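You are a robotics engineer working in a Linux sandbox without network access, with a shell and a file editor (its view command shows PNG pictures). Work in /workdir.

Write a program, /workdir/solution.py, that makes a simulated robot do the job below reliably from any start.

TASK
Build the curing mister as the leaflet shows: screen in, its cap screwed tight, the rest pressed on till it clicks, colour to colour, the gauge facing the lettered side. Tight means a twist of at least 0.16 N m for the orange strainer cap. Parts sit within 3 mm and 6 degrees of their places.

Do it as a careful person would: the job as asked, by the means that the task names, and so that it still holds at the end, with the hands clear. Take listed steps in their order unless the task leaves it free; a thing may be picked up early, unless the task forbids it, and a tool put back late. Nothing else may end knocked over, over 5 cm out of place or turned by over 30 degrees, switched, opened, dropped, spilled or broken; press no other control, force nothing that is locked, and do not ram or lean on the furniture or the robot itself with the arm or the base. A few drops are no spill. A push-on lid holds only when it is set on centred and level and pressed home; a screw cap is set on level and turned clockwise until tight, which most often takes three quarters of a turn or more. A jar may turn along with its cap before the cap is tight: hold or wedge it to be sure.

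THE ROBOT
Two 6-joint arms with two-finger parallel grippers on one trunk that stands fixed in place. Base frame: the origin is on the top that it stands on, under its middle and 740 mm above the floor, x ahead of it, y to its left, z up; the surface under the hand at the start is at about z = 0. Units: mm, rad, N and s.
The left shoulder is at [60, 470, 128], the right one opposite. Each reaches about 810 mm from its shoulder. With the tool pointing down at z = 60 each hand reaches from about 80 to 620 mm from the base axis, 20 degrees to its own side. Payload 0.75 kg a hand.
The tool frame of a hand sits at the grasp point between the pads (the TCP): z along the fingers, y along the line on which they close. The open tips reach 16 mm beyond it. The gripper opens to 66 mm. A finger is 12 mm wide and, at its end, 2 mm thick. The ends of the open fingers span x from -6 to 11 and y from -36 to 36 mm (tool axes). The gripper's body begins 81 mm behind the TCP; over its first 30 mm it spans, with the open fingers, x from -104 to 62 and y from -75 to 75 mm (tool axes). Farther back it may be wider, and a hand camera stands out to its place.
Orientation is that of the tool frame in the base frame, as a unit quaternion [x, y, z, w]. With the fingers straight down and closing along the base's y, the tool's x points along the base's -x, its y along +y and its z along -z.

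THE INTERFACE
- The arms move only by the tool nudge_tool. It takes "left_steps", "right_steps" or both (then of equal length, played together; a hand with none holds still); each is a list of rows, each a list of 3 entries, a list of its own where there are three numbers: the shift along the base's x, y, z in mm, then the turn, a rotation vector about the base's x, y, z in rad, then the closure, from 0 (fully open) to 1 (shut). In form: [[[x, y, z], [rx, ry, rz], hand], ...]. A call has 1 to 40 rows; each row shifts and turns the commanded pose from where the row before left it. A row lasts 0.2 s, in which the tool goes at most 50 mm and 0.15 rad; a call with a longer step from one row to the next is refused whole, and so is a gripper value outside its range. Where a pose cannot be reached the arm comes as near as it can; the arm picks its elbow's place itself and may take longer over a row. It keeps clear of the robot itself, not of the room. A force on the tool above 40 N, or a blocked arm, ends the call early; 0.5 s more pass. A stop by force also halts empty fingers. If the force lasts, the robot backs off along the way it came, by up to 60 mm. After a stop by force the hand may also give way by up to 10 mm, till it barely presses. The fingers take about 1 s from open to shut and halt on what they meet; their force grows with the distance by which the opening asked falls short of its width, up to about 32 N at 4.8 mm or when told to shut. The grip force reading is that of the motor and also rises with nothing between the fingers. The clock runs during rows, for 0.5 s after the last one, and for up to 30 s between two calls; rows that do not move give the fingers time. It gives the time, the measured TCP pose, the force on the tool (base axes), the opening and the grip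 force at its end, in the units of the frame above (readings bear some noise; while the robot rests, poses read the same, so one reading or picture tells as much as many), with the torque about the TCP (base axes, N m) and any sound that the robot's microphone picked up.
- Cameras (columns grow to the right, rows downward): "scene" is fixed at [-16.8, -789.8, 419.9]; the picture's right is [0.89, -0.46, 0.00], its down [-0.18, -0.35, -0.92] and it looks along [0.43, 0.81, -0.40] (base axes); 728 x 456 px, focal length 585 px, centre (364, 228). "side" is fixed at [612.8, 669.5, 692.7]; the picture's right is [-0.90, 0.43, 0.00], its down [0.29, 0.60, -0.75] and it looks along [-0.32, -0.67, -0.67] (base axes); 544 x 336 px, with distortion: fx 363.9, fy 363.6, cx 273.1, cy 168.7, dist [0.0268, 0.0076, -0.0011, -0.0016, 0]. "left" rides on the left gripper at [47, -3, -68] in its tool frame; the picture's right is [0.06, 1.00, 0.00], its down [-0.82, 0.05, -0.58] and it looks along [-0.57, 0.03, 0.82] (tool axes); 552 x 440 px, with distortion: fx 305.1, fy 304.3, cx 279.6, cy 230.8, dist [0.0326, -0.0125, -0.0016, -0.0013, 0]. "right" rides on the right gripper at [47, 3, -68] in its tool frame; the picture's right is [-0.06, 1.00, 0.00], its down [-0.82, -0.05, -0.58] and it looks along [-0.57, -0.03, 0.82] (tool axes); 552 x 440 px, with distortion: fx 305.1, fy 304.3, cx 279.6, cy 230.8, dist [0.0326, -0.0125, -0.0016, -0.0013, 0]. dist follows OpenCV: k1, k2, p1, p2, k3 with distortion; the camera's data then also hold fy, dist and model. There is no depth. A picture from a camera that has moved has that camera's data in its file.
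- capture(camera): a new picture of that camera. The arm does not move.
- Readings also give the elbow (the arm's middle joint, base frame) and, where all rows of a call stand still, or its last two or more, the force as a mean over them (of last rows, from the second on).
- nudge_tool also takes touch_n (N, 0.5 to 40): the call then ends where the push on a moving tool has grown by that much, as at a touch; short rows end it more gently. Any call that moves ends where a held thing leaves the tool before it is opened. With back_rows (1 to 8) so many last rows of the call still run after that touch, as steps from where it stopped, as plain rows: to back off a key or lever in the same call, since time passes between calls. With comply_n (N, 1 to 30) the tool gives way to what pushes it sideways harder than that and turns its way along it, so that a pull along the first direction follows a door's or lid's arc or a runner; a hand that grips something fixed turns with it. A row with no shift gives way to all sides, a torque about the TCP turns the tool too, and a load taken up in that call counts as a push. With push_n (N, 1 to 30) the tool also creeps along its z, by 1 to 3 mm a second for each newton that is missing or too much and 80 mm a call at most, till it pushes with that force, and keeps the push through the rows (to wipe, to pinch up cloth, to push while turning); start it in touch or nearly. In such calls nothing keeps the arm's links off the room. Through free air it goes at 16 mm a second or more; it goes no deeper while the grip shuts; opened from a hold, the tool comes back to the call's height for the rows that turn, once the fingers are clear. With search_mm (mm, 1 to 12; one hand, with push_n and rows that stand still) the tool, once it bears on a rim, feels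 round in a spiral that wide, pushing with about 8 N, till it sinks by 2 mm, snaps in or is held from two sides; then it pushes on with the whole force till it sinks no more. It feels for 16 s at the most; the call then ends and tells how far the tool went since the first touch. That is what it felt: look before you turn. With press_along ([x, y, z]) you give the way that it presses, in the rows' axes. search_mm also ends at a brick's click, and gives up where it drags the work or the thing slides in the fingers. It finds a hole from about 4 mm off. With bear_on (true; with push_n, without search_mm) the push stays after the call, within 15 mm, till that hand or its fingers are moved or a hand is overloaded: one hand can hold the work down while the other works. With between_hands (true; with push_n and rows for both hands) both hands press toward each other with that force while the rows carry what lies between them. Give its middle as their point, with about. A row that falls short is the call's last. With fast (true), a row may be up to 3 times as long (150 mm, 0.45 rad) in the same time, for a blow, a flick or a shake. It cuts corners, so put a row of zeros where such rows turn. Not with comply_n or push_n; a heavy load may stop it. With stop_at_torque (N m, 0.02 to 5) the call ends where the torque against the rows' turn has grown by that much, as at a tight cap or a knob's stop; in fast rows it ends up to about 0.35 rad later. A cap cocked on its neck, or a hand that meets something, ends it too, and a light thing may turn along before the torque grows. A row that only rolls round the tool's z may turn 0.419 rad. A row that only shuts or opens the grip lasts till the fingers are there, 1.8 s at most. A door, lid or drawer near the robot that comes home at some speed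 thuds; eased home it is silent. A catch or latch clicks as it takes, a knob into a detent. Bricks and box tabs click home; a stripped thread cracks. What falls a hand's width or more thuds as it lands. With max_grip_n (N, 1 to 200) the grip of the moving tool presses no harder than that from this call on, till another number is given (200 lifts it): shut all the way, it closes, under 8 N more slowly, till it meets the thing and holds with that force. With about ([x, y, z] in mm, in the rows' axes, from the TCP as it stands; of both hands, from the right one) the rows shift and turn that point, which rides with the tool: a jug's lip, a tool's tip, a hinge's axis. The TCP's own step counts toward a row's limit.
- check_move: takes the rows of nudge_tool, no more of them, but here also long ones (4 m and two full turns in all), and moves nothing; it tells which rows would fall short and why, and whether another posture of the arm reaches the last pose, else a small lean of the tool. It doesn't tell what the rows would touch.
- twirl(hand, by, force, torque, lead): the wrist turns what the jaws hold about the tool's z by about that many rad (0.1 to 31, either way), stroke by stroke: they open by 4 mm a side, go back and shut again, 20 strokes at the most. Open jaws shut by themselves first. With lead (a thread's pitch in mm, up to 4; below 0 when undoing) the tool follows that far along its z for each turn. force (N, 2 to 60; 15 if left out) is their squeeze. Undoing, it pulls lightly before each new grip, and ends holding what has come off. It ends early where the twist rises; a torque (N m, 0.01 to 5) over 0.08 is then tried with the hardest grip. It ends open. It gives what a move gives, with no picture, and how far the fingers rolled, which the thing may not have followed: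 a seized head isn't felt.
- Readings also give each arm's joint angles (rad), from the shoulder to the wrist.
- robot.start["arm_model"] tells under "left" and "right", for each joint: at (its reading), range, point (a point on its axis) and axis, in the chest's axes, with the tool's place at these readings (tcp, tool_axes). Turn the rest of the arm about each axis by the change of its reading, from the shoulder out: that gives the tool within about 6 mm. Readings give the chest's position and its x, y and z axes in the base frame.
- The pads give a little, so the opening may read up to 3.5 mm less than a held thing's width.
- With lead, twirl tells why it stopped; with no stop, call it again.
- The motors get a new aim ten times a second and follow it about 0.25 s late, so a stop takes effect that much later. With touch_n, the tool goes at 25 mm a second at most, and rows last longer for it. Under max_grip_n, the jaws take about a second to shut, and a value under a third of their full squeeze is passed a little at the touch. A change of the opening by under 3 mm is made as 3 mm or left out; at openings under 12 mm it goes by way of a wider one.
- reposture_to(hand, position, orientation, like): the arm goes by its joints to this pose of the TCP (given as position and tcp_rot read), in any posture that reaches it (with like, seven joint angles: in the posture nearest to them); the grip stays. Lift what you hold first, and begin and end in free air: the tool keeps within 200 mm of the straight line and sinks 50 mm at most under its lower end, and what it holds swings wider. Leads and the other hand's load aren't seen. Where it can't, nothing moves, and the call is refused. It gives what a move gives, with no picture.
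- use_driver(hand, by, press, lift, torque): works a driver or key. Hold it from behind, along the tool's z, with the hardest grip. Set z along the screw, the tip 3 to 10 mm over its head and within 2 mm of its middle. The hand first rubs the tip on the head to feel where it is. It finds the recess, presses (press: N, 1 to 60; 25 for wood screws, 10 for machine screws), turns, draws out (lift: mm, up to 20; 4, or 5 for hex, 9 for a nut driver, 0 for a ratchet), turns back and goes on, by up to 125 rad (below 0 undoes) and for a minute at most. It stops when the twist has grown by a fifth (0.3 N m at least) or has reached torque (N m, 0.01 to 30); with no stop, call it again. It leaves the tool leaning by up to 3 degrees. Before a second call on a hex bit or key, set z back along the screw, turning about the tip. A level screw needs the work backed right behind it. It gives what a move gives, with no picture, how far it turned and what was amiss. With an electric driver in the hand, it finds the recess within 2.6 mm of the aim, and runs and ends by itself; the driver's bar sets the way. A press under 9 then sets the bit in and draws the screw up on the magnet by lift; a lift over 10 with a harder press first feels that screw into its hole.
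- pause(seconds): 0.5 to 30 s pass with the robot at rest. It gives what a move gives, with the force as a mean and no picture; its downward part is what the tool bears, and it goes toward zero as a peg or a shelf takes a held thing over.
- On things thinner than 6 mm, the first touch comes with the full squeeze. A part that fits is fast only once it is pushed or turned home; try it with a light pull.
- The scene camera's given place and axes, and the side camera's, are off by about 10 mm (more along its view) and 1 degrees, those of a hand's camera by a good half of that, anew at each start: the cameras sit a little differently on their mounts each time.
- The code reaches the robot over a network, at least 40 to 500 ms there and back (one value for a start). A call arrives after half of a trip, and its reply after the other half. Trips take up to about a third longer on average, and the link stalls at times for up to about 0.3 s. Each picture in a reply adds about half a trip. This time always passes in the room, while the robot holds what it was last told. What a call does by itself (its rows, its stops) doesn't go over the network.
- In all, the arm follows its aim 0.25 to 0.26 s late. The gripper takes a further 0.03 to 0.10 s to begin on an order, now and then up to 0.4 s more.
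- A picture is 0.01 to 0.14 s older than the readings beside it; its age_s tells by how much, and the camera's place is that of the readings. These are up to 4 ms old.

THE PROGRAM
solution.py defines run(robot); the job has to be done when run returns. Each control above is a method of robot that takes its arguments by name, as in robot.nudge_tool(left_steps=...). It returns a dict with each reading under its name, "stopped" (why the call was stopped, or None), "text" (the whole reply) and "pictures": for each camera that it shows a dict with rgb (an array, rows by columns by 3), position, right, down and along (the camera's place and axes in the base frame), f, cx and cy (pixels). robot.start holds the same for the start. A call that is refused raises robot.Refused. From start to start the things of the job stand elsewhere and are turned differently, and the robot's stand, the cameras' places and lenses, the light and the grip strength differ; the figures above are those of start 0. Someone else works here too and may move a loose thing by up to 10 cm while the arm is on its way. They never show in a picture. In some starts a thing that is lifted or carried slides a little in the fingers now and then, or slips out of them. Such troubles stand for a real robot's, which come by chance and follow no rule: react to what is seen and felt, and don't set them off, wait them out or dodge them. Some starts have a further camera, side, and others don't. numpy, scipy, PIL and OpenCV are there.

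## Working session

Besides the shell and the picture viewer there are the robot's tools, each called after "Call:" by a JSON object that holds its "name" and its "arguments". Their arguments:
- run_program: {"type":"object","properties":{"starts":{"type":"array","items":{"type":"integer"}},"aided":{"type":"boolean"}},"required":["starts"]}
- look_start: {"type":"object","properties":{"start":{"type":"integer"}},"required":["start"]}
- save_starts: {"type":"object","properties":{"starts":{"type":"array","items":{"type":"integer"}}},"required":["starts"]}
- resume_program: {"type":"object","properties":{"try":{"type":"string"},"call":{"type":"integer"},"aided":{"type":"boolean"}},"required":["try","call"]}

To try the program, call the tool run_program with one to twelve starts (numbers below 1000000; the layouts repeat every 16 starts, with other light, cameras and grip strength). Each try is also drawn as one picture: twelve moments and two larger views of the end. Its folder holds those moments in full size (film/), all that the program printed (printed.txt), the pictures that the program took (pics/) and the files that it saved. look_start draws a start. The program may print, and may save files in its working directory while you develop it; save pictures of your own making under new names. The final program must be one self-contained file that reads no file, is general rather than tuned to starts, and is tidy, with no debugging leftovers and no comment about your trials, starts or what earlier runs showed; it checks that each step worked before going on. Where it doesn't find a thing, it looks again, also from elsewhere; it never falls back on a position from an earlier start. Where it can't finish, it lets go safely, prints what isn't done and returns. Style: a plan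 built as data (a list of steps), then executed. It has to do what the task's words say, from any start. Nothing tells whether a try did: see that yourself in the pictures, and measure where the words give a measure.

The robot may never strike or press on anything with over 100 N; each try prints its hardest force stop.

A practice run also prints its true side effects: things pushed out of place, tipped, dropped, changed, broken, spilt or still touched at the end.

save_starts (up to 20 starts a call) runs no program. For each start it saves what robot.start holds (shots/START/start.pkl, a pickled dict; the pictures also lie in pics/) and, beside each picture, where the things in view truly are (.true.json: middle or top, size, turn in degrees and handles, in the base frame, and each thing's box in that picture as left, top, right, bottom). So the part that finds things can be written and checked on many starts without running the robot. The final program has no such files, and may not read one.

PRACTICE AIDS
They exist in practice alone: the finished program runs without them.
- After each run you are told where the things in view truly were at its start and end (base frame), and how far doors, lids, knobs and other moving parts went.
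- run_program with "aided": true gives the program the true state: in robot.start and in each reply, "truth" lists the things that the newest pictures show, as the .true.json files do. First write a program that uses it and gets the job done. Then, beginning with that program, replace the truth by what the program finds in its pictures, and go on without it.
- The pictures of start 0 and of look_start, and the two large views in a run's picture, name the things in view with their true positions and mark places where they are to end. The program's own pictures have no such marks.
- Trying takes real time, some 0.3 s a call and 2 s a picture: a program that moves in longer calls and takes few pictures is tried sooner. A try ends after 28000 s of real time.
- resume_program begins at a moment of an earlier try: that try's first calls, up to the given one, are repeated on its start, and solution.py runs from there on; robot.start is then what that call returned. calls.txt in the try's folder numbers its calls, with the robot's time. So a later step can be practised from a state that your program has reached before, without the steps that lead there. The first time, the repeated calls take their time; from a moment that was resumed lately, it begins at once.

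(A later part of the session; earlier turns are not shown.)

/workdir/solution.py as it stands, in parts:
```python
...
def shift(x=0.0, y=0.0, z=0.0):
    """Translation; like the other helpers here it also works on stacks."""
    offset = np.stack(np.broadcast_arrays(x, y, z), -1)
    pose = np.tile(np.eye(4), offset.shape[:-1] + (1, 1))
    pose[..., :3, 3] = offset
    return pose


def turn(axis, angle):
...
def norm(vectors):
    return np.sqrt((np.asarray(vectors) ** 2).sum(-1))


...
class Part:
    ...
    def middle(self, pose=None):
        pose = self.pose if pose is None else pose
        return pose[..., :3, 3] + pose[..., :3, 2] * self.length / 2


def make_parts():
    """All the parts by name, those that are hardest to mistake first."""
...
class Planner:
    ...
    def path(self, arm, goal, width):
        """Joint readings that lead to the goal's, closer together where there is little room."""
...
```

Call:
{"name": "run_program", "arguments": {"starts": [114,115,116,117,118,119,120,121,122,123,124,125], "aided": false}}

```text
start 114: the program ran to its end; ended at 1726 s after 876 calls; force stops 1, the hardest at 40 N; side effects: none; picture: runs/033_start114/film.png
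truly, at the start (base frame, mm): mister block middle [371.0, 68.0, 36.0], turned -179.0 degrees; strainer screen middle [326.0, 397.0, 33.0], turned -166.0 degrees; red riser middle [472.0, -230.0, 22.0], turned 123.0 degrees; red nozzle middle [495.0, -305.0, 22.0], turned -1.0 degrees; red tap knob middle [252.0, -413.0, 14.0], turned -100.0 degrees; yellow riser middle [413.0, -315.0, 64.0], turned -90.0 degrees; yellow nozzle middle [395.0, -181.0, 22.0], turned -87.0 degrees; yellow tap knob middle [174.0, -223.0, 14.0], turned -34.0 degrees; green riser middle [413.0, -245.0, 76.0], turned -90.0 degrees; green nozzle middle [378.0, -365.0, 22.0], turned -104.0 degrees; green tap knob middle [275.0, -282.0, 26.0], turned 25.0 degrees; pressure gauge middle [436.0, 377.0, 22.0], turned 60.0 degrees; blue hose tail middle [499.0, 372.0, 22.0], turned -72.0 degrees; black drain cap middle [267.0, 312.0, 22.0], turned -117.0 degrees; mister ware board middle [353.0, 50.0, 12.0], turned -90.0 degrees; mister leaflet middle [635.0, 50.0, 133.0], turned -90.0 degrees
truly, at the end (base frame, mm): mister block middle [365.0, 69.0, 36.0], turned -176.0 degrees; strainer screen middle [481.0, 52.0, 58.0], turned -63.0 degrees; red riser middle [352.0, 38.0, 79.0], turned -110.0 degrees; red nozzle middle [352.0, 38.0, 122.0], turned -65.0 degrees; red tap knob middle [348.0, 99.0, 54.0], turned -145.0 degrees; yellow riser middle [299.0, 34.0, 92.0], turned -163.0 degrees; yellow nozzle middle [299.0, 34.0, 147.0], turned -33.0 degrees; yellow tap knob middle [295.0, 95.0, 54.0], turned -143.0 degrees; green riser middle [246.0, 31.0, 104.0], turned -10.0 degrees; green nozzle middle [246.0, 31.0, 172.0], turned -97.0 degrees; green tap knob middle [242.0, 92.0, 54.0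], turned -24.0 degrees; pressure gauge middle [412.0, 42.0, 70.0], turned -175.0 degrees; blue hose tail middle [412.0, 103.0, 63.0], turned -24.0 degrees; black drain cap middle [480.0, 112.0, 50.0], turned 105.0 degrees; orange strainer cap middle [481.0, 52.0, 66.0], turned -110.0 degrees; yellow cloth middle [119.0, 672.0, 21.0], its own corners [[70.0, 698.0, 1.0], [133.0, 585.0, 3.0], [111.0, 724.0, 53.0], [172.0, 772.0, 1.0]], 18% lying open

start 115: the program ran to its end; ended at 1547 s after 876 calls; force stops 0; side effects: none; picture: runs/033_start115/film.png
truly, at the start (base frame, mm): mister block middle [323.0, 78.0, 36.0], turned -172.0 degrees; strainer screen middle [314.0, 375.0, 33.0], turned 137.0 degrees; red riser middle [338.0, -379.0, 16.0], turned -59.0 degrees; red nozzle middle [485.0, -301.0, 21.0], turned 94.0 degrees; red tap knob middle [213.0, -281.0, 26.0], turned -30.0 degrees; yellow riser middle [413.0, -315.0, 64.0], turned -90.0 degrees; yellow nozzle middle [500.0, -185.0, 22.0], turned 116.0 degrees; yellow tap knob middle [99.0, -68.0, 14.0], turned -130.0 degrees; green riser middle [413.0, -245.0, 76.0], turned -90.0 degrees; green nozzle middle [457.0, -232.0, 22.0], turned 119.0 degrees; green tap knob middle [309.0, -310.0, 26.0], turned -32.0 degrees; pressure gauge middle [401.0, 400.0, 22.0], turned -120.0 degrees; blue hose tail middle [406.0, 349.0, 22.0], turned -130.0 degrees; black drain cap middle [171.0, 288.0, 10.0], turned 97.0 degrees; orange strainer cap middle [194.0, 341.0, 33.0], turned -133.0 degrees; mister ware board middle [353.0, 50.0, 12.0], turned -90.0 degrees
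truly, at the end (base frame, mm): mister block middle [313.0, 84.0, 36.0], turned -168.0 degrees; strainer screen middle [431.0, 85.0, 58.0], turned -7.0 degrees; red riser middle [304.0, 51.0, 79.0], turned -110.0 degrees; red nozzle middle [304.0, 51.0, 122.0], turned -76.0 degrees; red tap knob middle [291.0, 111.0, 54.0], turned 46.0 degrees; yellow riser middle [253.0, 40.0, 92.0], turned 131.0 degrees; yellow nozzle middle [253.0, 40.0, 147.0], turned -15.0 degrees; yellow tap knob middle [239.0, 99.0, 54.0], turned 76.0 degrees; green riser middle [201.0, 28.0, 104.0], turned 55.0 degrees; green nozzle middle [201.0, 28.0, 172.0], turned -5.0 degrees; green tap knob middle [188.0, 88.0, 54.0], turned 76.0 degrees; pressure gauge middle [363.0, 64.0, 70.0], turned -167.0 degrees; blue hose tail middle [355.0, 125.0, 63.0], turned 177.0 degrees; black drain cap middle [420.0, 145.0, 50.0], turned -129.0 degrees; orange strainer cap middle [430.0, 85.0, 66.0], turned 94.0 degrees; yellow cloth middle [119.0, 672.0, 21.0], its own corners [[70.0, 698.0, 1.0], [133.0, 585.0, 3.0], [111.0, 724.0, 53.0], [172.0, 772.0, 1.0]], 18% lying open

start 116: the program ran to its end; ended at 1936 s after 966 calls; force stops 0; side effects: none; picture: runs/033_start116/film.png
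truly, at the start (base frame, mm): mister block middle [376.0, 28.0, 36.0], turned 89.0 degrees; strainer screen middle [155.0, 221.0, 11.0], turned -88.0 degrees; red riser middle [380.0, -358.0, 22.0], turned -84.0 degrees; red nozzle middle [552.0, -239.0, 10.0], turned 71.0 degrees; red tap knob middle [249.0, -260.0, 26.0], turned -150.0 degrees; yellow riser middle [413.0, -315.0, 64.0], turned -90.0 degrees; yellow nozzle middle [469.0, -447.0, 10.0], turned -95.0 degrees; yellow tap knob middle [244.0, -118.0, 26.0], turned -162.0 degrees; green riser middle [413.0, -245.0, 76.0], turned -90.0 degrees; green nozzle middle [360.0, -210.0, 21.0], turned -115.0 degrees; green tap knob middle [314.0, -291.0, 26.0], turned -58.0 degrees; pressure gauge middle [442.0, 363.0, 22.0], turned 124.0 degrees; blue hose tail middle [363.0, 321.0, 22.0], turned -138.0 degrees; black drain cap middle [233.0, 263.0, 22.0], turned -2.0 degrees; orange strainer cap middle [245.0, 421.0, 33.0], turned 82.0 degrees; mister ware board middle [353.0, 50.0, 12.0], turned -90.0 degrees
truly, at the end (base frame, mm): mister block middle [365.0, 20.0, 36.0], turned 88.0 degrees; strainer screen middle [338.0, -94.0, 58.0], turned 73.0 degrees; red riser middle [335.0, 36.0, 79.0], turned -130.0 degrees; red nozzle middle [335.0, 36.0, 123.0], turned 124.0 degrees; red tap knob middle [396.0, 34.0, 54.0], turned 33.0 degrees; yellow riser middle [337.0, 89.0, 92.0], turned 179.0 degrees; yellow nozzle middle [337.0, 89.0, 147.0], turned 63.0 degrees; yellow tap knob middle [398.0, 87.0, 54.0], turned 128.0 degrees; green riser middle [338.0, 142.0, 104.0], turned -2.0 degrees; green nozzle middle [338.0, 142.0, 172.0], turned -104.0 degrees; green tap knob middle [399.0, 140.0, 54.0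], turned 84.0 degrees; pressure gauge middle [333.0, -24.0, 70.0], turned 90.0 degrees; blue hose tail middle [394.0, -31.0, 63.0], turned 113.0 degrees; black drain cap middle [397.0, -99.0, 50.0], turned 80.0 degrees; orange strainer cap middle [337.0, -94.0, 66.0], turned 153.0 degrees; yellow cloth middle [119.0, 672.0, 21.0], its own corners [[70.0, 698.0, 1.0], [133.0, 585.0, 3.0], [111.0, 724.0, 53.0], [172.0, 772.0, 1.0]], 18% lying open

start 117: the program ran to its end; ended at 1574 s after 912 calls; force stops 1, the hardest at 40 N; side effects: none; picture: runs/033_start117/film.png
truly, at the start (base frame, mm): mister block middle [375.0, 56.0, 36.0], turned 50.0 degrees; strainer screen middle [371.0, 439.0, 33.0], turned 159.0 degrees; red riser middle [469.0, -291.0, 22.0], turned -141.0 degrees; red nozzle middle [461.0, -232.0, 22.0], turned 4.0 degrees; red tap knob middle [203.0, -302.0, 26.0], turned -82.0 degrees; yellow riser middle [413.0, -325.0, 64.0], turned -90.0 degrees; yellow nozzle middle [378.0, -218.0, 22.0], turned -115.0 degrees; yellow tap knob middle [282.0, -131.0, 26.0], turned 119.0 degrees; green riser middle [413.0, -255.0, 76.0], turned -90.0 degrees; green nozzle middle [389.0, -375.0, 22.0], turned -147.0 degrees; green tap knob middle [284.0, -296.0, 26.0], turned 52.0 degrees; pressure gauge middle [472.0, 301.0, 22.0], turned 156.0 degrees; blue hose tail middle [380.0, 288.0, 22.0], turned -111.0 degrees; black drain cap middle [242.0, 421.0, 22.0], turned -103.0 degrees; orange strainer cap middle [156.0, 282.0, 21.0], turned -86.0 degrees; mister ware board middle [355.0, 40.0, 12.0], turned -90.0 degrees
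truly, at the end (base frame, mm): mister block middle [367.0, 51.0, 36.0], turned 48.0 degrees; strainer screen middle [273.0, -19.0, 58.0], turned 144.0 degrees; red riser middle [355.0, 82.0, 79.0], turned -55.0 degrees; red nozzle middle [355.0, 82.0, 122.0], turned 170.0 degrees; red tap knob middle [400.0, 41.0, 54.0], turned 70.0 degrees; yellow riser middle [390.0, 121.0, 92.0], turned 153.0 degrees; yellow nozzle middle [390.0, 121.0, 147.0], turned -132.0 degrees; yellow tap knob middle [436.0, 80.0, 54.0], turned -146.0 degrees; green riser middle [426.0, 161.0, 104.0], turned 17.0 degrees; green nozzle middle [426.0, 161.0, 173.0], turned 26.0 degrees; green tap knob middle [471.0, 120.0, 54.0], turned 7.0 degrees; pressure gauge middle [315.0, 37.0, 70.0], turned 51.0 degrees; blue hose tail middle [357.0, -7.0, 63.0], turned 9.0 degrees; black drain cap middle [315.0, -61.0, 50.0], turned -10.0 degrees; orange strainer cap middle [273.0, -19.0, 66.0], turned 72.0 degrees; yellow cloth middle [119.0, 672.0, 21.0], its own corners [[70.0, 698.0, 1.0], [133.0, 585.0, 3.0], [111.0, 724.0, 53.0], [172.0, 772.0, 1.0]], 18% lying open

start 118: the program ran to its end; ended at 1716 s after 898 calls; force stops 0; side effects: none; picture: runs/033_start118/film.png
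truly, at the start (base frame, mm): mister block middle [323.0, 22.0, 36.0], turned -163.0 degrees; strainer screen middle [200.0, 199.0, 33.0], turned -23.0 degrees; red riser middle [531.0, -179.0, 16.0], turned 120.0 degrees; red nozzle middle [375.0, -215.0, 21.0], turned 156.0 degrees; red tap knob middle [169.0, -265.0, 14.0], turned 86.0 degrees; yellow riser middle [413.0, -315.0, 64.0], turned -90.0 degrees; yellow nozzle middle [427.0, -354.0, 21.0], turned -169.0 degrees; yellow tap knob middle [206.0, -150.0, 26.0], turned -4.0 degrees; green riser middle [413.0, -245.0, 76.0], turned -90.0 degrees; green nozzle middle [313.0, -118.0, 21.0], turned 155.0 degrees; green tap knob middle [302.0, -252.0, 26.0], turned -26.0 degrees; pressure gauge middle [447.0, 274.0, 22.0], turned -176.0 degrees; blue hose tail middle [436.0, 347.0, 22.0], turned 31.0 degrees; black drain cap middle [162.0, 284.0, 10.0], turned 119.0 degrees; orange strainer cap middle [309.0, 427.0, 33.0], turned -111.0 degrees; mister ware board middle [353.0, 50.0, 12.0], turned -90.0 degrees
truly, at the end (base frame, mm): mister block middle [318.0, 30.0, 36.0], turned -160.0 degrees; strainer screen middle [435.0, 45.0, 58.0], turned -157.0 degrees; red riser middle [315.0, -4.0, 79.0], turned 160.0 degrees; red nozzle middle [314.0, -3.0, 122.0], turned -51.0 degrees; red tap knob middle [294.0, 54.0, 54.0], turned -115.0 degrees; yellow riser middle [265.0, -21.0, 92.0], turned 110.0 degrees; yellow nozzle middle [265.0, -21.0, 147.0], turned -15.0 degrees; yellow tap knob middle [244.0, 36.0, 54.0], turned -32.0 degrees; green riser middle [215.0, -39.0, 104.0], turned -115.0 degrees; green nozzle middle [215.0, -39.0, 172.0], turned -8.0 degrees; green tap knob middle [194.0, 18.0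, 54.0], turned -93.0 degrees; pressure gauge middle [371.0, 17.0, 70.0], turned -159.0 degrees; blue hose tail middle [355.0, 76.0, 63.0], turned 69.0 degrees; black drain cap middle [417.0, 104.0, 50.0], turned -19.0 degrees; orange strainer cap middle [435.0, 46.0, 66.0], turned 55.0 degrees; yellow cloth middle [119.0, 672.0, 21.0], its own corners [[70.0, 698.0, 1.0], [133.0, 585.0, 3.0], [111.0, 724.0, 53.0], [172.0, 772.0, 1.0]], 18% lying open

start 119: the program ran to its end; ended at 1874 s after 1040 calls; force stops 1, the hardest at 40 N; side effects: none; picture: runs/033_start119/film.png
truly, at the start (base frame, mm): mister block middle [341.0, 100.0, 36.0], turned -16.0 degrees; strainer screen middle [245.0, 225.0, 33.0], turned 36.0 degrees; red riser middle [346.0, -317.0, 22.0], turned 149.0 degrees; red nozzle middle [333.0, -229.0, 22.0], turned 146.0 degrees; red tap knob middle [216.0, -244.0, 26.0], turned 158.0 degrees; yellow riser middle [416.0, -313.0, 64.0], turned -90.0 degrees; yellow nozzle middle [495.0, -191.0, 22.0], turned 169.0 degrees; yellow tap knob middle [252.0, -80.0, 26.0], turned 10.0 degrees; green riser middle [415.0, -243.0, 76.0], turned -90.0 degrees; green nozzle middle [489.0, -313.0, 22.0], turned -138.0 degrees; green tap knob middle [292.0, -365.0, 26.0], turned -107.0 degrees; pressure gauge middle [500.0, 297.0, 22.0], turned -109.0 degrees; blue hose tail middle [514.0, 376.0, 22.0], turned -105.0 degrees; black drain cap middle [282.0, 308.0, 22.0], turned -40.0 degrees; orange strainer cap middle [289.0, 418.0, 33.0], turned 76.0 degrees; mister ware board middle [355.0, 52.0, 12.0], turned -90.0 degrees
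truly, at the end (base frame, mm): mister block middle [336.0, 98.0, 36.0], turned -19.0 degrees; strainer screen middle [235.0, 158.0, 58.0], turned 35.0 degrees; red riser middle [360.0, 122.0, 79.0], turned -143.0 degrees; red nozzle middle [360.0, 122.0, 122.0], turned -152.0 degrees; red tap knob middle [340.0, 64.0, 54.0], turned -86.0 degrees; yellow riser middle [410.0, 105.0, 92.0], turned 55.0 degrees; yellow nozzle middle [410.0, 105.0, 148.0], turned 119.0 degrees; yellow tap knob middle [390.0, 47.0, 54.0], turned 104.0 degrees; green riser middle [460.0, 88.0, 104.0], turned 48.0 degrees; green nozzle middle [460.0, 88.0, 173.0], turned 121.0 degrees; green tap knob middle [440.0, 30.0, 54.0], turned 43.0 degrees; pressure gauge middle [303.0, 141.0, 70.0], turned -19.0 degrees; blue hose tail middle [279.0, 85.0, 63.0], turned -122.0 degrees; black drain cap middle [213.0, 102.0, 50.0], turned -67.0 degrees; orange strainer cap middle [235.0, 158.0, 66.0], turned -104.0 degrees; yellow cloth middle [119.0, 672.0, 21.0], its own corners [[70.0, 698.0, 1.0], [133.0, 585.0, 3.0], [111.0, 724.0, 53.0], [172.0, 772.0, 1.0]], 18% lying open

start 120: the program ran to its end; ended at 1437 s after 854 calls; force stops 0; side effects: none; picture: runs/033_start120/film.png
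truly, at the start (base frame, mm): mister block middle [335.0, 80.0, 36.0], turned -58.0 degrees; strainer screen middle [356.0, 438.0, 33.0], turned -2.0 degrees; red riser middle [480.0, -201.0, 22.0], turned -101.0 degrees; red nozzle middle [515.0, -186.0, 21.0], turned -171.0 degrees; red tap knob middle [269.0, -361.0, 26.0], turned 120.0 degrees; yellow riser middle [413.0, -315.0, 64.0], turned -90.0 degrees; yellow nozzle middle [370.0, -282.0, 22.0], turned 162.0 degrees; yellow tap knob middle [166.0, -111.0, 14.0], turned -166.0 degrees; green riser middle [413.0, -245.0, 76.0], turned -90.0 degrees; green nozzle middle [405.0, -198.0, 21.0], turned -150.0 degrees; green tap knob middle [248.0, -294.0, 26.0], turned 127.0 degrees; pressure gauge middle [397.0, 311.0, 22.0], turned -97.0 degrees; blue hose tail middle [524.0, 301.0, 18.0], turned -32.0 degrees; black drain cap middle [237.0, 316.0, 22.0], turned -6.0 degrees; orange strainer cap middle [216.0, 372.0, 33.0], turned -148.0 degrees; mister ware board middle [353.0, 50.0, 12.0], turned -90.0 degrees
truly, at the end (base frame, mm): mister block middle [327.0, 71.0, 36.0], turned -61.0 degrees; strainer screen middle [292.0, 184.0, 58.0], turned -132.0 degrees; red riser middle [361.0, 73.0, 79.0], turned -77.0 degrees; red nozzle middle [360.0, 72.0, 123.0], turned -133.0 degrees; red tap knob middle [307.0, 43.0, 54.0], turned -145.0 degrees; yellow riser middle [386.0, 26.0, 92.0], turned 32.0 degrees; yellow nozzle middle [386.0, 26.0, 148.0], turned -158.0 degrees; yellow tap knob middle [333.0, -3.0, 54.0], turned -14.0 degrees; green riser middle [412.0, -20.0, 104.0], turned 156.0 degrees; green nozzle middle [412.0, -20.0, 173.0], turned -157.0 degrees; green tap knob middle [358.0,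 -50.0, 54.0], turned -53.0 degrees; pressure gauge middle [332.0, 125.0, 70.0], turned -61.0 degrees; blue hose tail middle [276.0, 100.0, 63.0], turned -115.0 degrees; black drain cap middle [238.0, 157.0, 50.0], turned -113.0 degrees; orange strainer cap middle [292.0, 184.0, 66.0], turned 42.0 degrees; yellow cloth middle [119.0, 672.0, 21.0], its own corners [[70.0, 698.0, 1.0], [133.0, 585.0, 3.0], [111.0, 724.0, 53.0], [172.0, 772.0, 1.0]], 18% lying open

start 121: the program ran to its end; ended at 2024 s after 1017 calls; force stops 2, the hardest at 40 N; side effects: none; picture: runs/033_start121/film.png
truly, at the start (base frame, mm): mister block middle [401.0, 55.0, 36.0], turned 79.0 degrees; strainer screen middle [268.0, 204.0, 33.0], turned -103.0 degrees; red riser middle [398.0, -355.0, 20.0], turned -36.0 degrees; red nozzle middle [472.0, -360.0, 22.0], turned 18.0 degrees; red tap knob middle [163.0, -250.0, 14.0], turned -101.0 degrees; yellow riser middle [413.0, -315.0, 64.0], turned -90.0 degrees; yellow nozzle middle [428.0, -413.0, 9.0], turned 41.0 degrees; yellow tap knob middle [166.0, -178.0, 14.0], turned 103.0 degrees; green riser middle [413.0, -245.0, 76.0], turned -90.0 degrees; green nozzle middle [338.0, -196.0, 22.0], turned 147.0 degrees; green tap knob middle [291.0, -250.0, 26.0], turned -36.0 degrees; pressure gauge middle [483.0, 292.0, 22.0], turned 161.0 degrees; blue hose tail middle [414.0, 397.0, 22.0], turned 3.0 degrees; black drain cap middle [289.0, 312.0, 22.0], turned 8.0 degrees; orange strainer cap middle [142.0, 283.0, 21.0], turned -96.0 degrees; mister ware board middle [353.0, 50.0, 12.0], turned -90.0 degrees
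truly, at the end (base frame, mm): mister block middle [380.0, 49.0, 36.0], turned 76.0 degrees; strainer screen middle [330.0, -56.0, 58.0], turned 16.0 degrees; red riser middle [354.0, 71.0, 79.0], turned -144.0 degrees; red nozzle middle [354.0, 71.0, 122.0], turned -106.0 degrees; red tap knob middle [413.0, 56.0, 54.0], turned 166.0 degrees; yellow riser middle [367.0, 122.0, 92.0], turned 97.0 degrees; yellow nozzle middle [367.0, 122.0, 147.0], turned 15.0 degrees; yellow tap knob middle [426.0, 108.0, 54.0], turned 37.0 degrees; green riser middle [380.0, 174.0, 104.0], turned 165.0 degrees; green nozzle middle [380.0, 174.0, 172.0], turned -111.0 degrees; green tap knob middle [439.0, 159.0, 54.0], turned 52.0 degrees; pressure gauge middle [340.0, 13.0, 70.0], turned 78.0 degrees; blue hose tail middle [398.0, -7.0, 63.0], turned -27.0 degrees; black drain cap middle [386.0, -74.0, 50.0], turned 69.0 degrees; orange strainer cap middle [329.0, -57.0, 66.0], turned 40.0 degrees; yellow cloth middle [119.0, 672.0, 21.0], its own corners [[70.0, 698.0, 1.0], [133.0, 585.0, 3.0], [111.0, 724.0, 53.0], [172.0, 772.0, 1.0]], 18% lying open

start 122: the program ran to its end; ended at 1429 s after 849 calls; force stops 1, the hardest at 40 N; side effects: none; picture: runs/033_start122/film.png
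truly, at the start (base frame, mm): mister block middle [432.0, 14.0, 36.0], turned -83.0 degrees; strainer screen middle [252.0, 222.0, 33.0], turned 162.0 degrees; red riser middle [397.0, -380.0, 17.0], turned -153.0 degrees; red nozzle middle [480.0, -261.0, 21.0], turned -88.0 degrees; red tap knob middle [240.0, -265.0, 26.0], turned -35.0 degrees; yellow riser middle [413.0, -315.0, 64.0], turned -90.0 degrees; yellow nozzle middle [354.0, -363.0, 21.0], turned -55.0 degrees; yellow tap knob middle [165.0, -120.0, 14.0], turned 87.0 degrees; green riser middle [413.0, -245.0, 76.0], turned -90.0 degrees; green nozzle middle [477.0, -319.0, 21.0], turned -155.0 degrees; green tap knob middle [159.0, -230.0, 14.0], turned -117.0 degrees; pressure gauge middle [374.0, 345.0, 22.0], turned -5.0 degrees; blue hose tail middle [497.0, 296.0, 22.0], turned -37.0 degrees; black drain cap middle [190.0, 300.0, 22.0], turned 65.0 degrees; orange strainer cap middle [269.0, 291.0, 33.0], turned 30.0 degrees; mister ware board middle [353.0, 50.0, 12.0], turned -90.0 degrees
truly, at the end (base frame, mm): mister block middle [416.0, 10.0, 36.0], turned -84.0 degrees; strainer screen middle [429.0, 126.0, 58.0], turned 176.0 degrees; red riser middle [448.0, -2.0, 79.0], turned 151.0 degrees; red nozzle middle [448.0, -2.0, 122.0], turned -176.0 degrees; red tap knob middle [387.0, -8.0, 54.0], turned 147.0 degrees; yellow riser middle [453.0, -55.0, 92.0], turned 110.0 degrees; yellow nozzle middle [453.0, -55.0, 147.0], turned 145.0 degrees; yellow tap knob middle [392.0, -61.0, 54.0], turned -140.0 degrees; green riser middle [458.0, -108.0, 104.0], turned -35.0 degrees; green nozzle middle [458.0, -108.0, 172.0], turned -124.0 degrees; green tap knob middle [397.0,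 -114.0, 54.0], turned 89.0 degrees; pressure gauge middle [442.0, 58.0, 70.0], turned -85.0 degrees; blue hose tail middle [381.0, 57.0, 63.0], turned -122.0 degrees; black drain cap middle [369.0, 124.0, 50.0], turned -161.0 degrees; orange strainer cap middle [429.0, 127.0, 66.0], turned 152.0 degrees; yellow cloth middle [119.0, 672.0, 21.0], its own corners [[70.0, 698.0, 1.0], [133.0, 585.0, 3.0], [111.0, 724.0, 53.0], [172.0, 772.0, 1.0]], 18% lying open

start 123: the program ran to its end; ended at 1663 s after 910 calls; force stops 0; side effects: none; picture: runs/033_start123/film.png
truly, at the start (base frame, mm): mister block middle [324.0, 3.0, 36.0], turned 178.0 degrees; strainer screen middle [158.0, 197.0, 11.0], turned 90.0 degrees; red riser middle [499.0, -365.0, 20.0], turned -59.0 degrees; red nozzle middle [396.0, -402.0, 9.0], turned -120.0 degrees; red tap knob middle [323.0, -455.0, 14.0], turned -156.0 degrees; yellow riser middle [413.0, -315.0, 64.0], turned -90.0 degrees; yellow nozzle middle [476.0, -319.0, 21.0], turned -109.0 degrees; yellow tap knob middle [219.0, -192.0, 26.0], turned 176.0 degrees; green riser middle [413.0, -245.0, 76.0], turned -90.0 degrees; green nozzle middle [432.0, -181.0, 22.0], turned 173.0 degrees; green tap knob middle [163.0, -264.0, 14.0], turned -152.0 degrees; pressure gauge middle [509.0, 381.0, 22.0], turned -121.0 degrees; blue hose tail middle [465.0, 317.0, 22.0], turned 175.0 degrees; black drain cap middle [169.0, 345.0, 9.0], turned 78.0 degrees; orange strainer cap middle [285.0, 328.0, 33.0], turned -64.0 degrees; mister ware board middle [353.0, 50.0, 12.0], turned -90.0 degrees
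truly, at the end (base frame, mm): mister block middle [317.0, -6.0, 36.0], turned 178.0 degrees; strainer screen middle [431.0, -35.0, 58.0], turned -125.0 degrees; red riser middle [301.0, -35.0, 79.0], turned -10.0 degrees; red nozzle middle [301.0, -35.0, 122.0], turned 159.0 degrees; red tap knob middle [304.0, 26.0, 54.0], turned 145.0 degrees; yellow riser middle [248.0, -33.0, 92.0], turned -80.0 degrees; yellow nozzle middle [248.0, -33.0, 148.0], turned -109.0 degrees; yellow tap knob middle [251.0, 28.0, 54.0], turned 79.0 degrees; green riser middle [195.0, -31.0, 104.0], turned 22.0 degrees; green nozzle middle [195.0, -31.0, 172.0], turned -147.0 degrees; green tap knob middle [198.0, 30.0, 54.0], turned -26.0 degrees; pressure gauge middle [361.0, -38.0, 70.0], turned 177.0 degrees; blue hose tail middle [369.0, 23.0, 63.0], turned 52.0 degrees; black drain cap middle [437.0, 25.0, 50.0], turned -163.0 degrees; orange strainer cap middle [431.0, -35.0, 66.0], turned 53.0 degrees; yellow cloth middle [119.0, 672.0, 21.0], its own corners [[70.0, 698.0, 1.0], [133.0, 585.0, 3.0], [111.0, 724.0, 53.0], [172.0, 772.0, 1.0]], 18% lying open

start 124: the program ran to its end; ended at 1962 s after 988 calls; force stops 0; side effects: none; picture: runs/033_start124/film.png
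truly, at the start (base frame, mm): mister block middle [437.0, 69.0, 36.0], turned -97.0 degrees; strainer screen middle [344.0, 308.0, 33.0], turned 99.0 degrees; red riser middle [499.0, -251.0, 21.0], turned -88.0 degrees; red nozzle middle [363.0, -200.0, 21.0], turned 43.0 degrees; red tap knob middle [322.0, -251.0, 26.0], turned -86.0 degrees; yellow riser middle [413.0, -315.0, 64.0], turned -90.0 degrees; yellow nozzle middle [466.0, -368.0, 22.0], turned 134.0 degrees; yellow tap knob middle [162.0, -220.0, 14.0], turned 15.0 degrees; green riser middle [413.0, -245.0, 76.0], turned -90.0 degrees; green nozzle middle [481.0, -288.0, 21.0], turned 112.0 degrees; green tap knob middle [134.0, -326.0, 14.0], turned -5.0 degrees; pressure gauge middle [503.0, 282.0, 22.0], turned -65.0 degrees; blue hose tail middle [483.0, 386.0, 22.0], turned 119.0 degrees; black drain cap middle [297.0, 281.0, 22.0], turned 0.0 degrees; orange strainer cap middle [223.0, 274.0, 33.0], turned -89.0 degrees; mister ware board middle [353.0, 50.0, 12.0], turned -90.0 degrees
truly, at the end (base frame, mm): mister block middle [426.0, 67.0, 36.0], turned -97.0 degrees; strainer screen middle [465.0, 178.0, 58.0], turned -61.0 degrees; red riser middle [454.0, 49.0, 79.0], turned 160.0 degrees; red nozzle middle [454.0, 49.0, 122.0], turned 180.0 degrees; red tap knob middle [393.0, 57.0, 54.0], turned 48.0 degrees; yellow riser middle [447.0, -4.0, 92.0], turned 113.0 degrees; yellow nozzle middle [447.0, -4.0, 147.0], turned -75.0 degrees; yellow tap knob middle [386.0, 4.0, 54.0], turned -135.0 degrees; green riser middle [440.0, -56.0, 104.0], turned -42.0 degrees; green nozzle middle [440.0, -56.0, 173.0], turned -58.0 degrees; green tap knob middle [380.0, -49.0, 54.0],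 turned -164.0 degrees; pressure gauge middle [461.0, 108.0, 70.0], turned -98.0 degrees; blue hose tail middle [402.0, 121.0, 63.0], turned -167.0 degrees; black drain cap middle [405.0, 189.0, 50.0], turned -6.0 degrees; orange strainer cap middle [465.0, 178.0, 66.0], turned 127.0 degrees; yellow cloth middle [119.0, 672.0, 21.0], its own corners [[70.0, 698.0, 1.0], [133.0, 585.0, 3.0], [111.0, 724.0, 53.0], [172.0, 772.0, 1.0]], 18% lying open

start 125: the program ran to its end; ended at 1833 s after 901 calls; force stops 0; side effects: none; picture: runs/033_start125/film.png
truly, at the start (base frame, mm): mister block middle [360.0, 7.0, 36.0], turned -23.0 degrees; strainer screen middle [356.0, 431.0, 33.0], turned 161.0 degrees; red riser middle [531.0, -247.0, 16.0], turned 83.0 degrees; red nozzle middle [326.0, -336.0, 21.0], turned -48.0 degrees; red tap knob middle [164.0, -260.0, 14.0], turned 25.0 degrees; yellow riser middle [413.0, -315.0, 64.0], turned -90.0 degrees; yellow nozzle middle [497.0, -355.0, 21.0], turned -103.0 degrees; yellow tap knob middle [229.0, -167.0, 26.0], turned 44.0 degrees; green riser middle [413.0, -245.0, 76.0], turned -90.0 degrees; green nozzle middle [335.0, -298.0, 21.0], turned -121.0 degrees; green tap knob middle [257.0, -318.0, 26.0], turned 69.0 degrees; pressure gauge middle [434.0, 341.0, 22.0], turned -179.0 degrees; blue hose tail middle [496.0, 339.0, 22.0], turned -133.0 degrees; black drain cap middle [284.0, 359.0, 22.0], turned 127.0 degrees; orange strainer cap middle [208.0, 315.0, 33.0], turned -119.0 degrees; yellow cloth middle [119.0, 672.0, 21.0], its own corners [[70.0, 698.0, 1.0], [133.0, 585.0, 3.0], [111.0, 724.0, 53.0], [172.0, 772.0, 1.0]], 18% lying open
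truly, at the end (base frame, mm): mister block middle [352.0, 2.0, 36.0], turned -27.0 degrees; red riser middle [379.0, 22.0, 79.0], turned 23.0 degrees; red nozzle middle [379.0, 21.0, 123.0], turned -147.0 degrees; red tap knob middle [352.0, -33.0, 54.0], turned -160.0 degrees; yellow riser middle [426.0, -2.0, 92.0], turned 155.0 degrees; yellow nozzle middle [426.0, -2.0, 147.0], turned -180.0 degrees; yellow tap knob middle [399.0, -57.0, 54.0], turned -128.0 degrees; green riser middle [474.0, -26.0, 104.0], turned 133.0 degrees; green nozzle middle [474.0, -26.0, 173.0], turned -114.0 degrees; green tap knob middle [446.0, -81.0, 54.0], turned -125.0 degrees; pressure gauge middle [326.0, 49.0, 70.0], turned -28.0 degrees; blue hose tail middle [294.0, -3.0, 63.0], turned 95.0 degrees; black drain cap middle [231.0, 23.0, 50.0], turned -169.0 degrees; orange strainer cap middle [261.0, 75.0, 66.0], turned 88.0 degrees; yellow cloth middle [119.0, 672.0, 21.0], its own corners [[70.0, 698.0, 1.0], [133.0, 585.0, 3.0], [111.0, 724.0, 53.0], [172.0, 772.0, 1.0]], 18% lying open; teal t-shirt middle [126.0, -716.0, 46.0], its own corners (two of the hem, then the upper outer ends) [[225.0, -759.0, 2.0], [193.0, -740.0, 2.0], [223.0, -676.0, 31.0], [222.0, -690.0, 4.0]], the middle of its top edge [68.0, -695.0, 79.0], 12% lying open
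```

```bash
cd /workdir; ls runs/033_start125 runs/033_start125/film; ls runs/033_start125/pics | tail -5; for d in runs/033_start1*; do echo "$d: printed $(wc -c < $d/printed.txt) bytes: $(head -c 300 $d/printed.txt)"; done; head -20 runs/033_start125/calls.txt | cut -c1-220; cat dev/t_tight.py
```

```text
runs/033_start125:
calls.txt
film
film.png
pics
printed.txt
solution.py

runs/033_start125/film:
00_0s.png
01_52s.png
02_99s.png
03_142s.png
04_267s.png
05_411s.png
06_641s.png
07_840s.png
08_1038s.png
09_1219s.png
10_1509s.png
11_1833s.png
948_left.png
950_left.json
950_left.png
964_left.json
964_left.png
runs/033_start114: printed 0 bytes: 
runs/033_start115: printed 0 bytes: 
runs/033_start116: printed 0 bytes: 
runs/033_start117: printed 0 bytes: 
runs/033_start118: printed 0 bytes: 
runs/033_start119: printed 0 bytes: 
runs/033_start120: printed 0 bytes: 
runs/033_start121: printed 0 bytes: 
runs/033_start122: printed 0 bytes: 
runs/033_start123: printed 0 bytes: 
runs/033_start124: printed 0 bytes: 
runs/033_start125: printed 0 bytes: 
1 1.5 s nudge_tool
2 4.2 s nudge_tool
3 6.0 s nudge_tool
4 8.4 s nudge_tool
5 9.5 s reposture_to
6 10.8 s nudge_tool
7 12.3 s nudge_tool
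8 12.7 s capture
9 14.5 s nudge_tool
10 15.0 s capture
11 16.6 s reposture_to
12 17.9 s nudge_tool
13 19.6 s nudge_tool
14 20.0 s capture
15 21.7 s nudge_tool
16 22.0 s capture
17 23.7 s reposture_to
18 24.7 s nudge_tool
19 27.7 s nudge_tool
20 28.1 s capture
from t_path import *
for run in sorted(r.split('/')[-1] for a in sys.argv[1:] for r in glob.glob('/workdir/runs/'+a+'*')):
    L=open(f'/workdir/runs/{run}/log.txt').read().split('\n'); Y=[]; S=[]
    for l in L:
        m=re.search(r'grip_cap> h (\S+) .* yaw (\S+) blk',l)
        if m: Y.append(float(m.group(2)))
        m=re.search(r'turn_cap> \[(.*)\]',l)
        if m: v=np.array(m.group(1).split(),float); S.append(int(15*(np.isfinite(v).sum()-1 if np.isfinite(v[-1]) else np.isfinite(v).sum()+1)))
    if not Y: continue
    R=records(run); t=[r['truth'] for r in R.values() if 'strainer cap' in r['truth'] and 'mister block' in r['truth']][-1]
    Y.append(t['strainer cap']['yaw']-t['mister block']['yaw'])
    turned=[int((a-b+20)%360-20) for a,b in zip(Y,Y[1:])]
    print(run,'total',sum(turned),' '.join('%d/%d'%x for x in zip(turned,S)))
```

View /workdir/runs/033_start125/film.png

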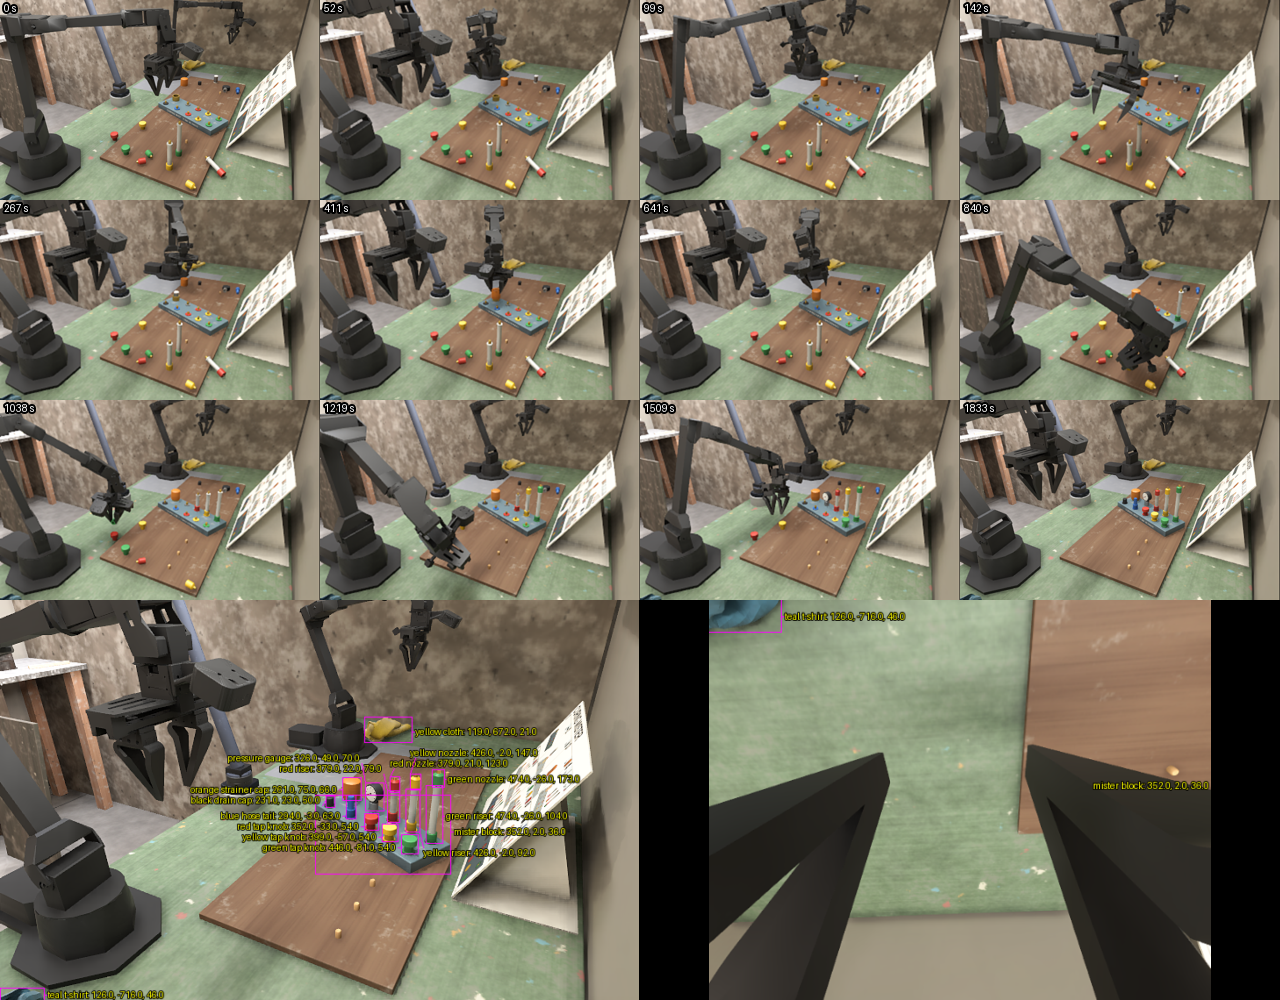

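```bash
cd /workdir; cat > /tmp/ends033.py <<'E'
import numpy as np,sys
sys.path.insert(0,'/workdir')
import solution as S
names=['screen','red riser','red nozzle','red knob','yellow riser','yellow nozzle','yellow knob','green riser','green nozzle','green knob','gauge','hose tail','drain cap','strainer cap']
E={
114:((371,68,-179),(365,69,-176),-175,[(481,52,58),(352,38,79),(352,38,122),(348,99,54),(299,34,92),(299,34,147),(295,95,54),(246,31,104),(246,31,172),(242,92,54),(412,42,70),(412,103,63),(480,112,50),(481,52,66)]),
115:((323,78,-172),(313,84,-168),-167,[(431,85,58),(304,51,79),(304,51,122),(291,111,54),(253,40,92),(253,40,147),(239,99,54),(201,28,104),(201,28,172),(188,88,54),(363,64,70),(355,125,63),(420,145,50),(430,85,66)]),
116:((376,28,89),(365,20,88),90,[(338,-94,58),(335,36,79),(335,36,123),(396,34,54),(337,89,92),(337,89,147),(398,87,54),(338,142,104),(338,142,172),(399,140,54),(333,-24,70),(394,-31,63),(397,-99,50),(337,-94,66)]),
117:((375,56,50),(367,51,48),51,[(273,-19,58),(355,82,79),(355,82,122),(400,41,54),(390,121,92),(390,121,147),(436,80,54),(426,161,104),(426,161,173),(471,120,54),(315,37,70),(357,-7,63),(315,-61,50),(273,-19,66)]),
118:((323,22,-163),(318,30,-160),-159,[(435,45,58),(315,-4,79),(314,-3,122),(294,54,54),(265,-21,92),(265,-21,147),(244,36,54),(215,-39,104),(215,-39,172),(194,18,54),(371,17,70),(355,76,63),(417,104,50),(435,46,66)]),
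119:((341,100,-16),(336,98,-19),-19,[(235,158,58),(360,122,79),(360,122,122),(340,64,54),(410,105,92),(410,105,148),(390,47,54),(460,88,104),(460,88,173),(440,30,54),(303,141,70),(279,85,63),(213,102,50),(235,158,66)]),
120:((335,80,-58),(327,71,-61),-61,[(292,184,58),(361,73,79),(360,72,123),(307,43,54),(386,26,92),(386,26,148),(333,-3,54),(412,-20,104),(412,-20,173),(358,-50,54),(332,125,70),(276,100,63),(238,157,50),(292,184,66)]),
121:((401,55,79),(380,49,76),78,[(330,-56,58),(354,71,79),(354,71,122),(413,56,54),(367,122,92),(367,122,147),(426,108,54),(380,174,104),(380,174,172),(439,159,54),(340,13,70),(398,-7,63),(386,-74,50),(329,-57,66)]),
122:((432,14,-83),(416,10,-84),-85,[(429,126,58),(448,-2,79),(448,-2,122),(387,-8,54),(453,-55,92),(453,-55,147),(392,-61,54),(458,-108,104),(458,-108,172),(397,-114,54),(442,58,70),(381,57,63),(369,124,50),(429,127,66)]),
123:((324,3,178),(317,-6,178),177,[(431,-35,58),(301,-35,79),(301,-35,122),(304,26,54),(248,-33,92),(248,-33,148),(251,28,54),(195,-31,104),(195,-31,172),(198,30,54),(361,-38,70),(369,23,63),(437,25,50),(431,-35,66)]),
124:((437,69,-97),(426,67,-97),-98,[(465,178,58),(454,49,79),(454,49,122),(393,57,54),(447,-4,92),(447,-4,147),(386,4,54),(440,-56,104),(440,-56,173),(380,-49,54),(461,108,70),(402,121,63),(405,189,50),(465,178,66)]),
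125:((360,7,-23),(352,2,-27),-28,[None,(379,22,79),(379,21,123),(352,-33,54),(426,-2,92),(426,-2,147),(399,-57,54),(474,-26,104),(474,-26,173),(446,-81,54),(326,49,70),(294,-3,63),(231,23,50),(261,75,66)])}
P=S.make_parts()
for k,(b0,b,g,L) in E.items():
    B=S.shift(b[0],b[1],S.BLOCK_TOP)@S.turn(2,b[2]*S.DEG)
    d={n:np.array(p)-P[n].middle(B@S.shift(*P[n].seat)) for n,p in zip(names,L) if p}
    w=max(d,key=lambda n:np.linalg.norm(d[n]))
    print(k,'worst',w,d[w].round(1),'gauge',(g-b[2]+180)%360-180,'block moved %.0f mm %d deg'%(np.hypot(b[0]-b0[0],b[1]-b0[1]),b[2]-b0[2]))
E
python3 /tmp/ends033.py
python3 - <<'E'
import re,glob,cv2,numpy as np
calls=[l.split() for l in open('/workdir/runs/033_start125/calls.txt')]
print([ (c[0],c[1]) for c in calls if c[3]=='capture' and 230<float(c[1])<430])
import os
print(sorted(os.listdir('/workdir/runs/033_start125/pics'),key=lambda s:int(s.split('_')[0]))[60:130:2])
E
```

```text
114 worst screen [-1.4 -1.2  0. ] gauge 1 block moved 6 mm 3 deg
115 worst yellow knob [-2.  -1.4  0.5] gauge 1 block moved 12 mm 4 deg
116 worst green knob [-1.2  1.2  0.5] gauge 2 block moved 14 mm -1 deg
117 worst green nozzle [1.  0.7 1. ] gauge 3 block moved 9 mm -2 deg
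118 worst screen [-0.2 -2.1  0. ] gauge 1 block moved 9 mm 3 deg
119 worst green nozzle [0.8 0.7 1. ] gauge 0 block moved 5 mm -3 deg
120 worst red nozzle [-0.  -1.3  1. ] gauge 0 block moved 12 mm -3 deg
121 worst screen [1.4 1.7 0. ] gauge 2 block moved 22 mm -3 deg
122 worst screen [ 1.3 -1.9  0. ] gauge -1 block moved 16 mm -1 deg
123 worst yellow nozzle [-1.   0.6  1. ] gauge -1 block moved 11 mm 0 deg
124 worst screen [ 1.  -1.2  0. ] gauge -1 block moved 11 mm 0 deg
125 worst red knob [ 1.6 -1.   0.5] gauge -1 block moved 9 mm -4 deg
[('118', '233.3'), ('121', '241.3'), ('123', '244.3'), ('127', '254.8'), ('132', '262.4'), ('136', '268.7'), ('140', '278.6'), ('144', '288.7'), ('150', '298.9'), ('153', '307.6'), ('156', '312.0'), ('169', '338.6'), ('192', '385.0')]
['140_left.png', '145_left.png', '149_left.png', '151_left.json', '156_left.json', '161_left.png', '166_left.json', '170_left.json', '175_left.png', '182_left.json', '185_left.json', '188_left.png', '203_left.json', '228_left.json', '255_left.png', '283_left.json', '306_left.png', '334_left.json', '358_left.png', '362_left.json', '368_left.json', '381_left.png', '385_left.json', '389_left.json', '401_left.png', '405_left.json', '411_right.png', '415_right.json', '421_right.json', '427_right.png', '430_right.png', '432_right.json', '449_right.json', '453_right.png', '457_right.png']
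```

```bash
cd /workdir; python3 - <<'E'
import cv2,numpy as np,glob
fs=sorted(glob.glob('/workdir/runs/033_start125/pics/*_left.png'),key=lambda s:int(s.split('/')[-1].split('_')[0]))
fs=[f for f in fs if 145<=int(f.split('/')[-1].split('_')[0])<=203][:12]
ims=[]
for f in fs:
    im=cv2.resize(cv2.imread(f),(368,293)); cv2.putText(im,f.split('/')[-1],(5,18),0,0.55,(0,255,255),2); ims.append(im)
while len(ims)%4: ims.append(np.zeros_like(ims[0]))
cv2.imwrite('/workdir/view/m.png',np.vstack([np.hstack(ims[i:i+4]) for i in range(0,len(ims),4)]))
E
```

```text
(no output)
```

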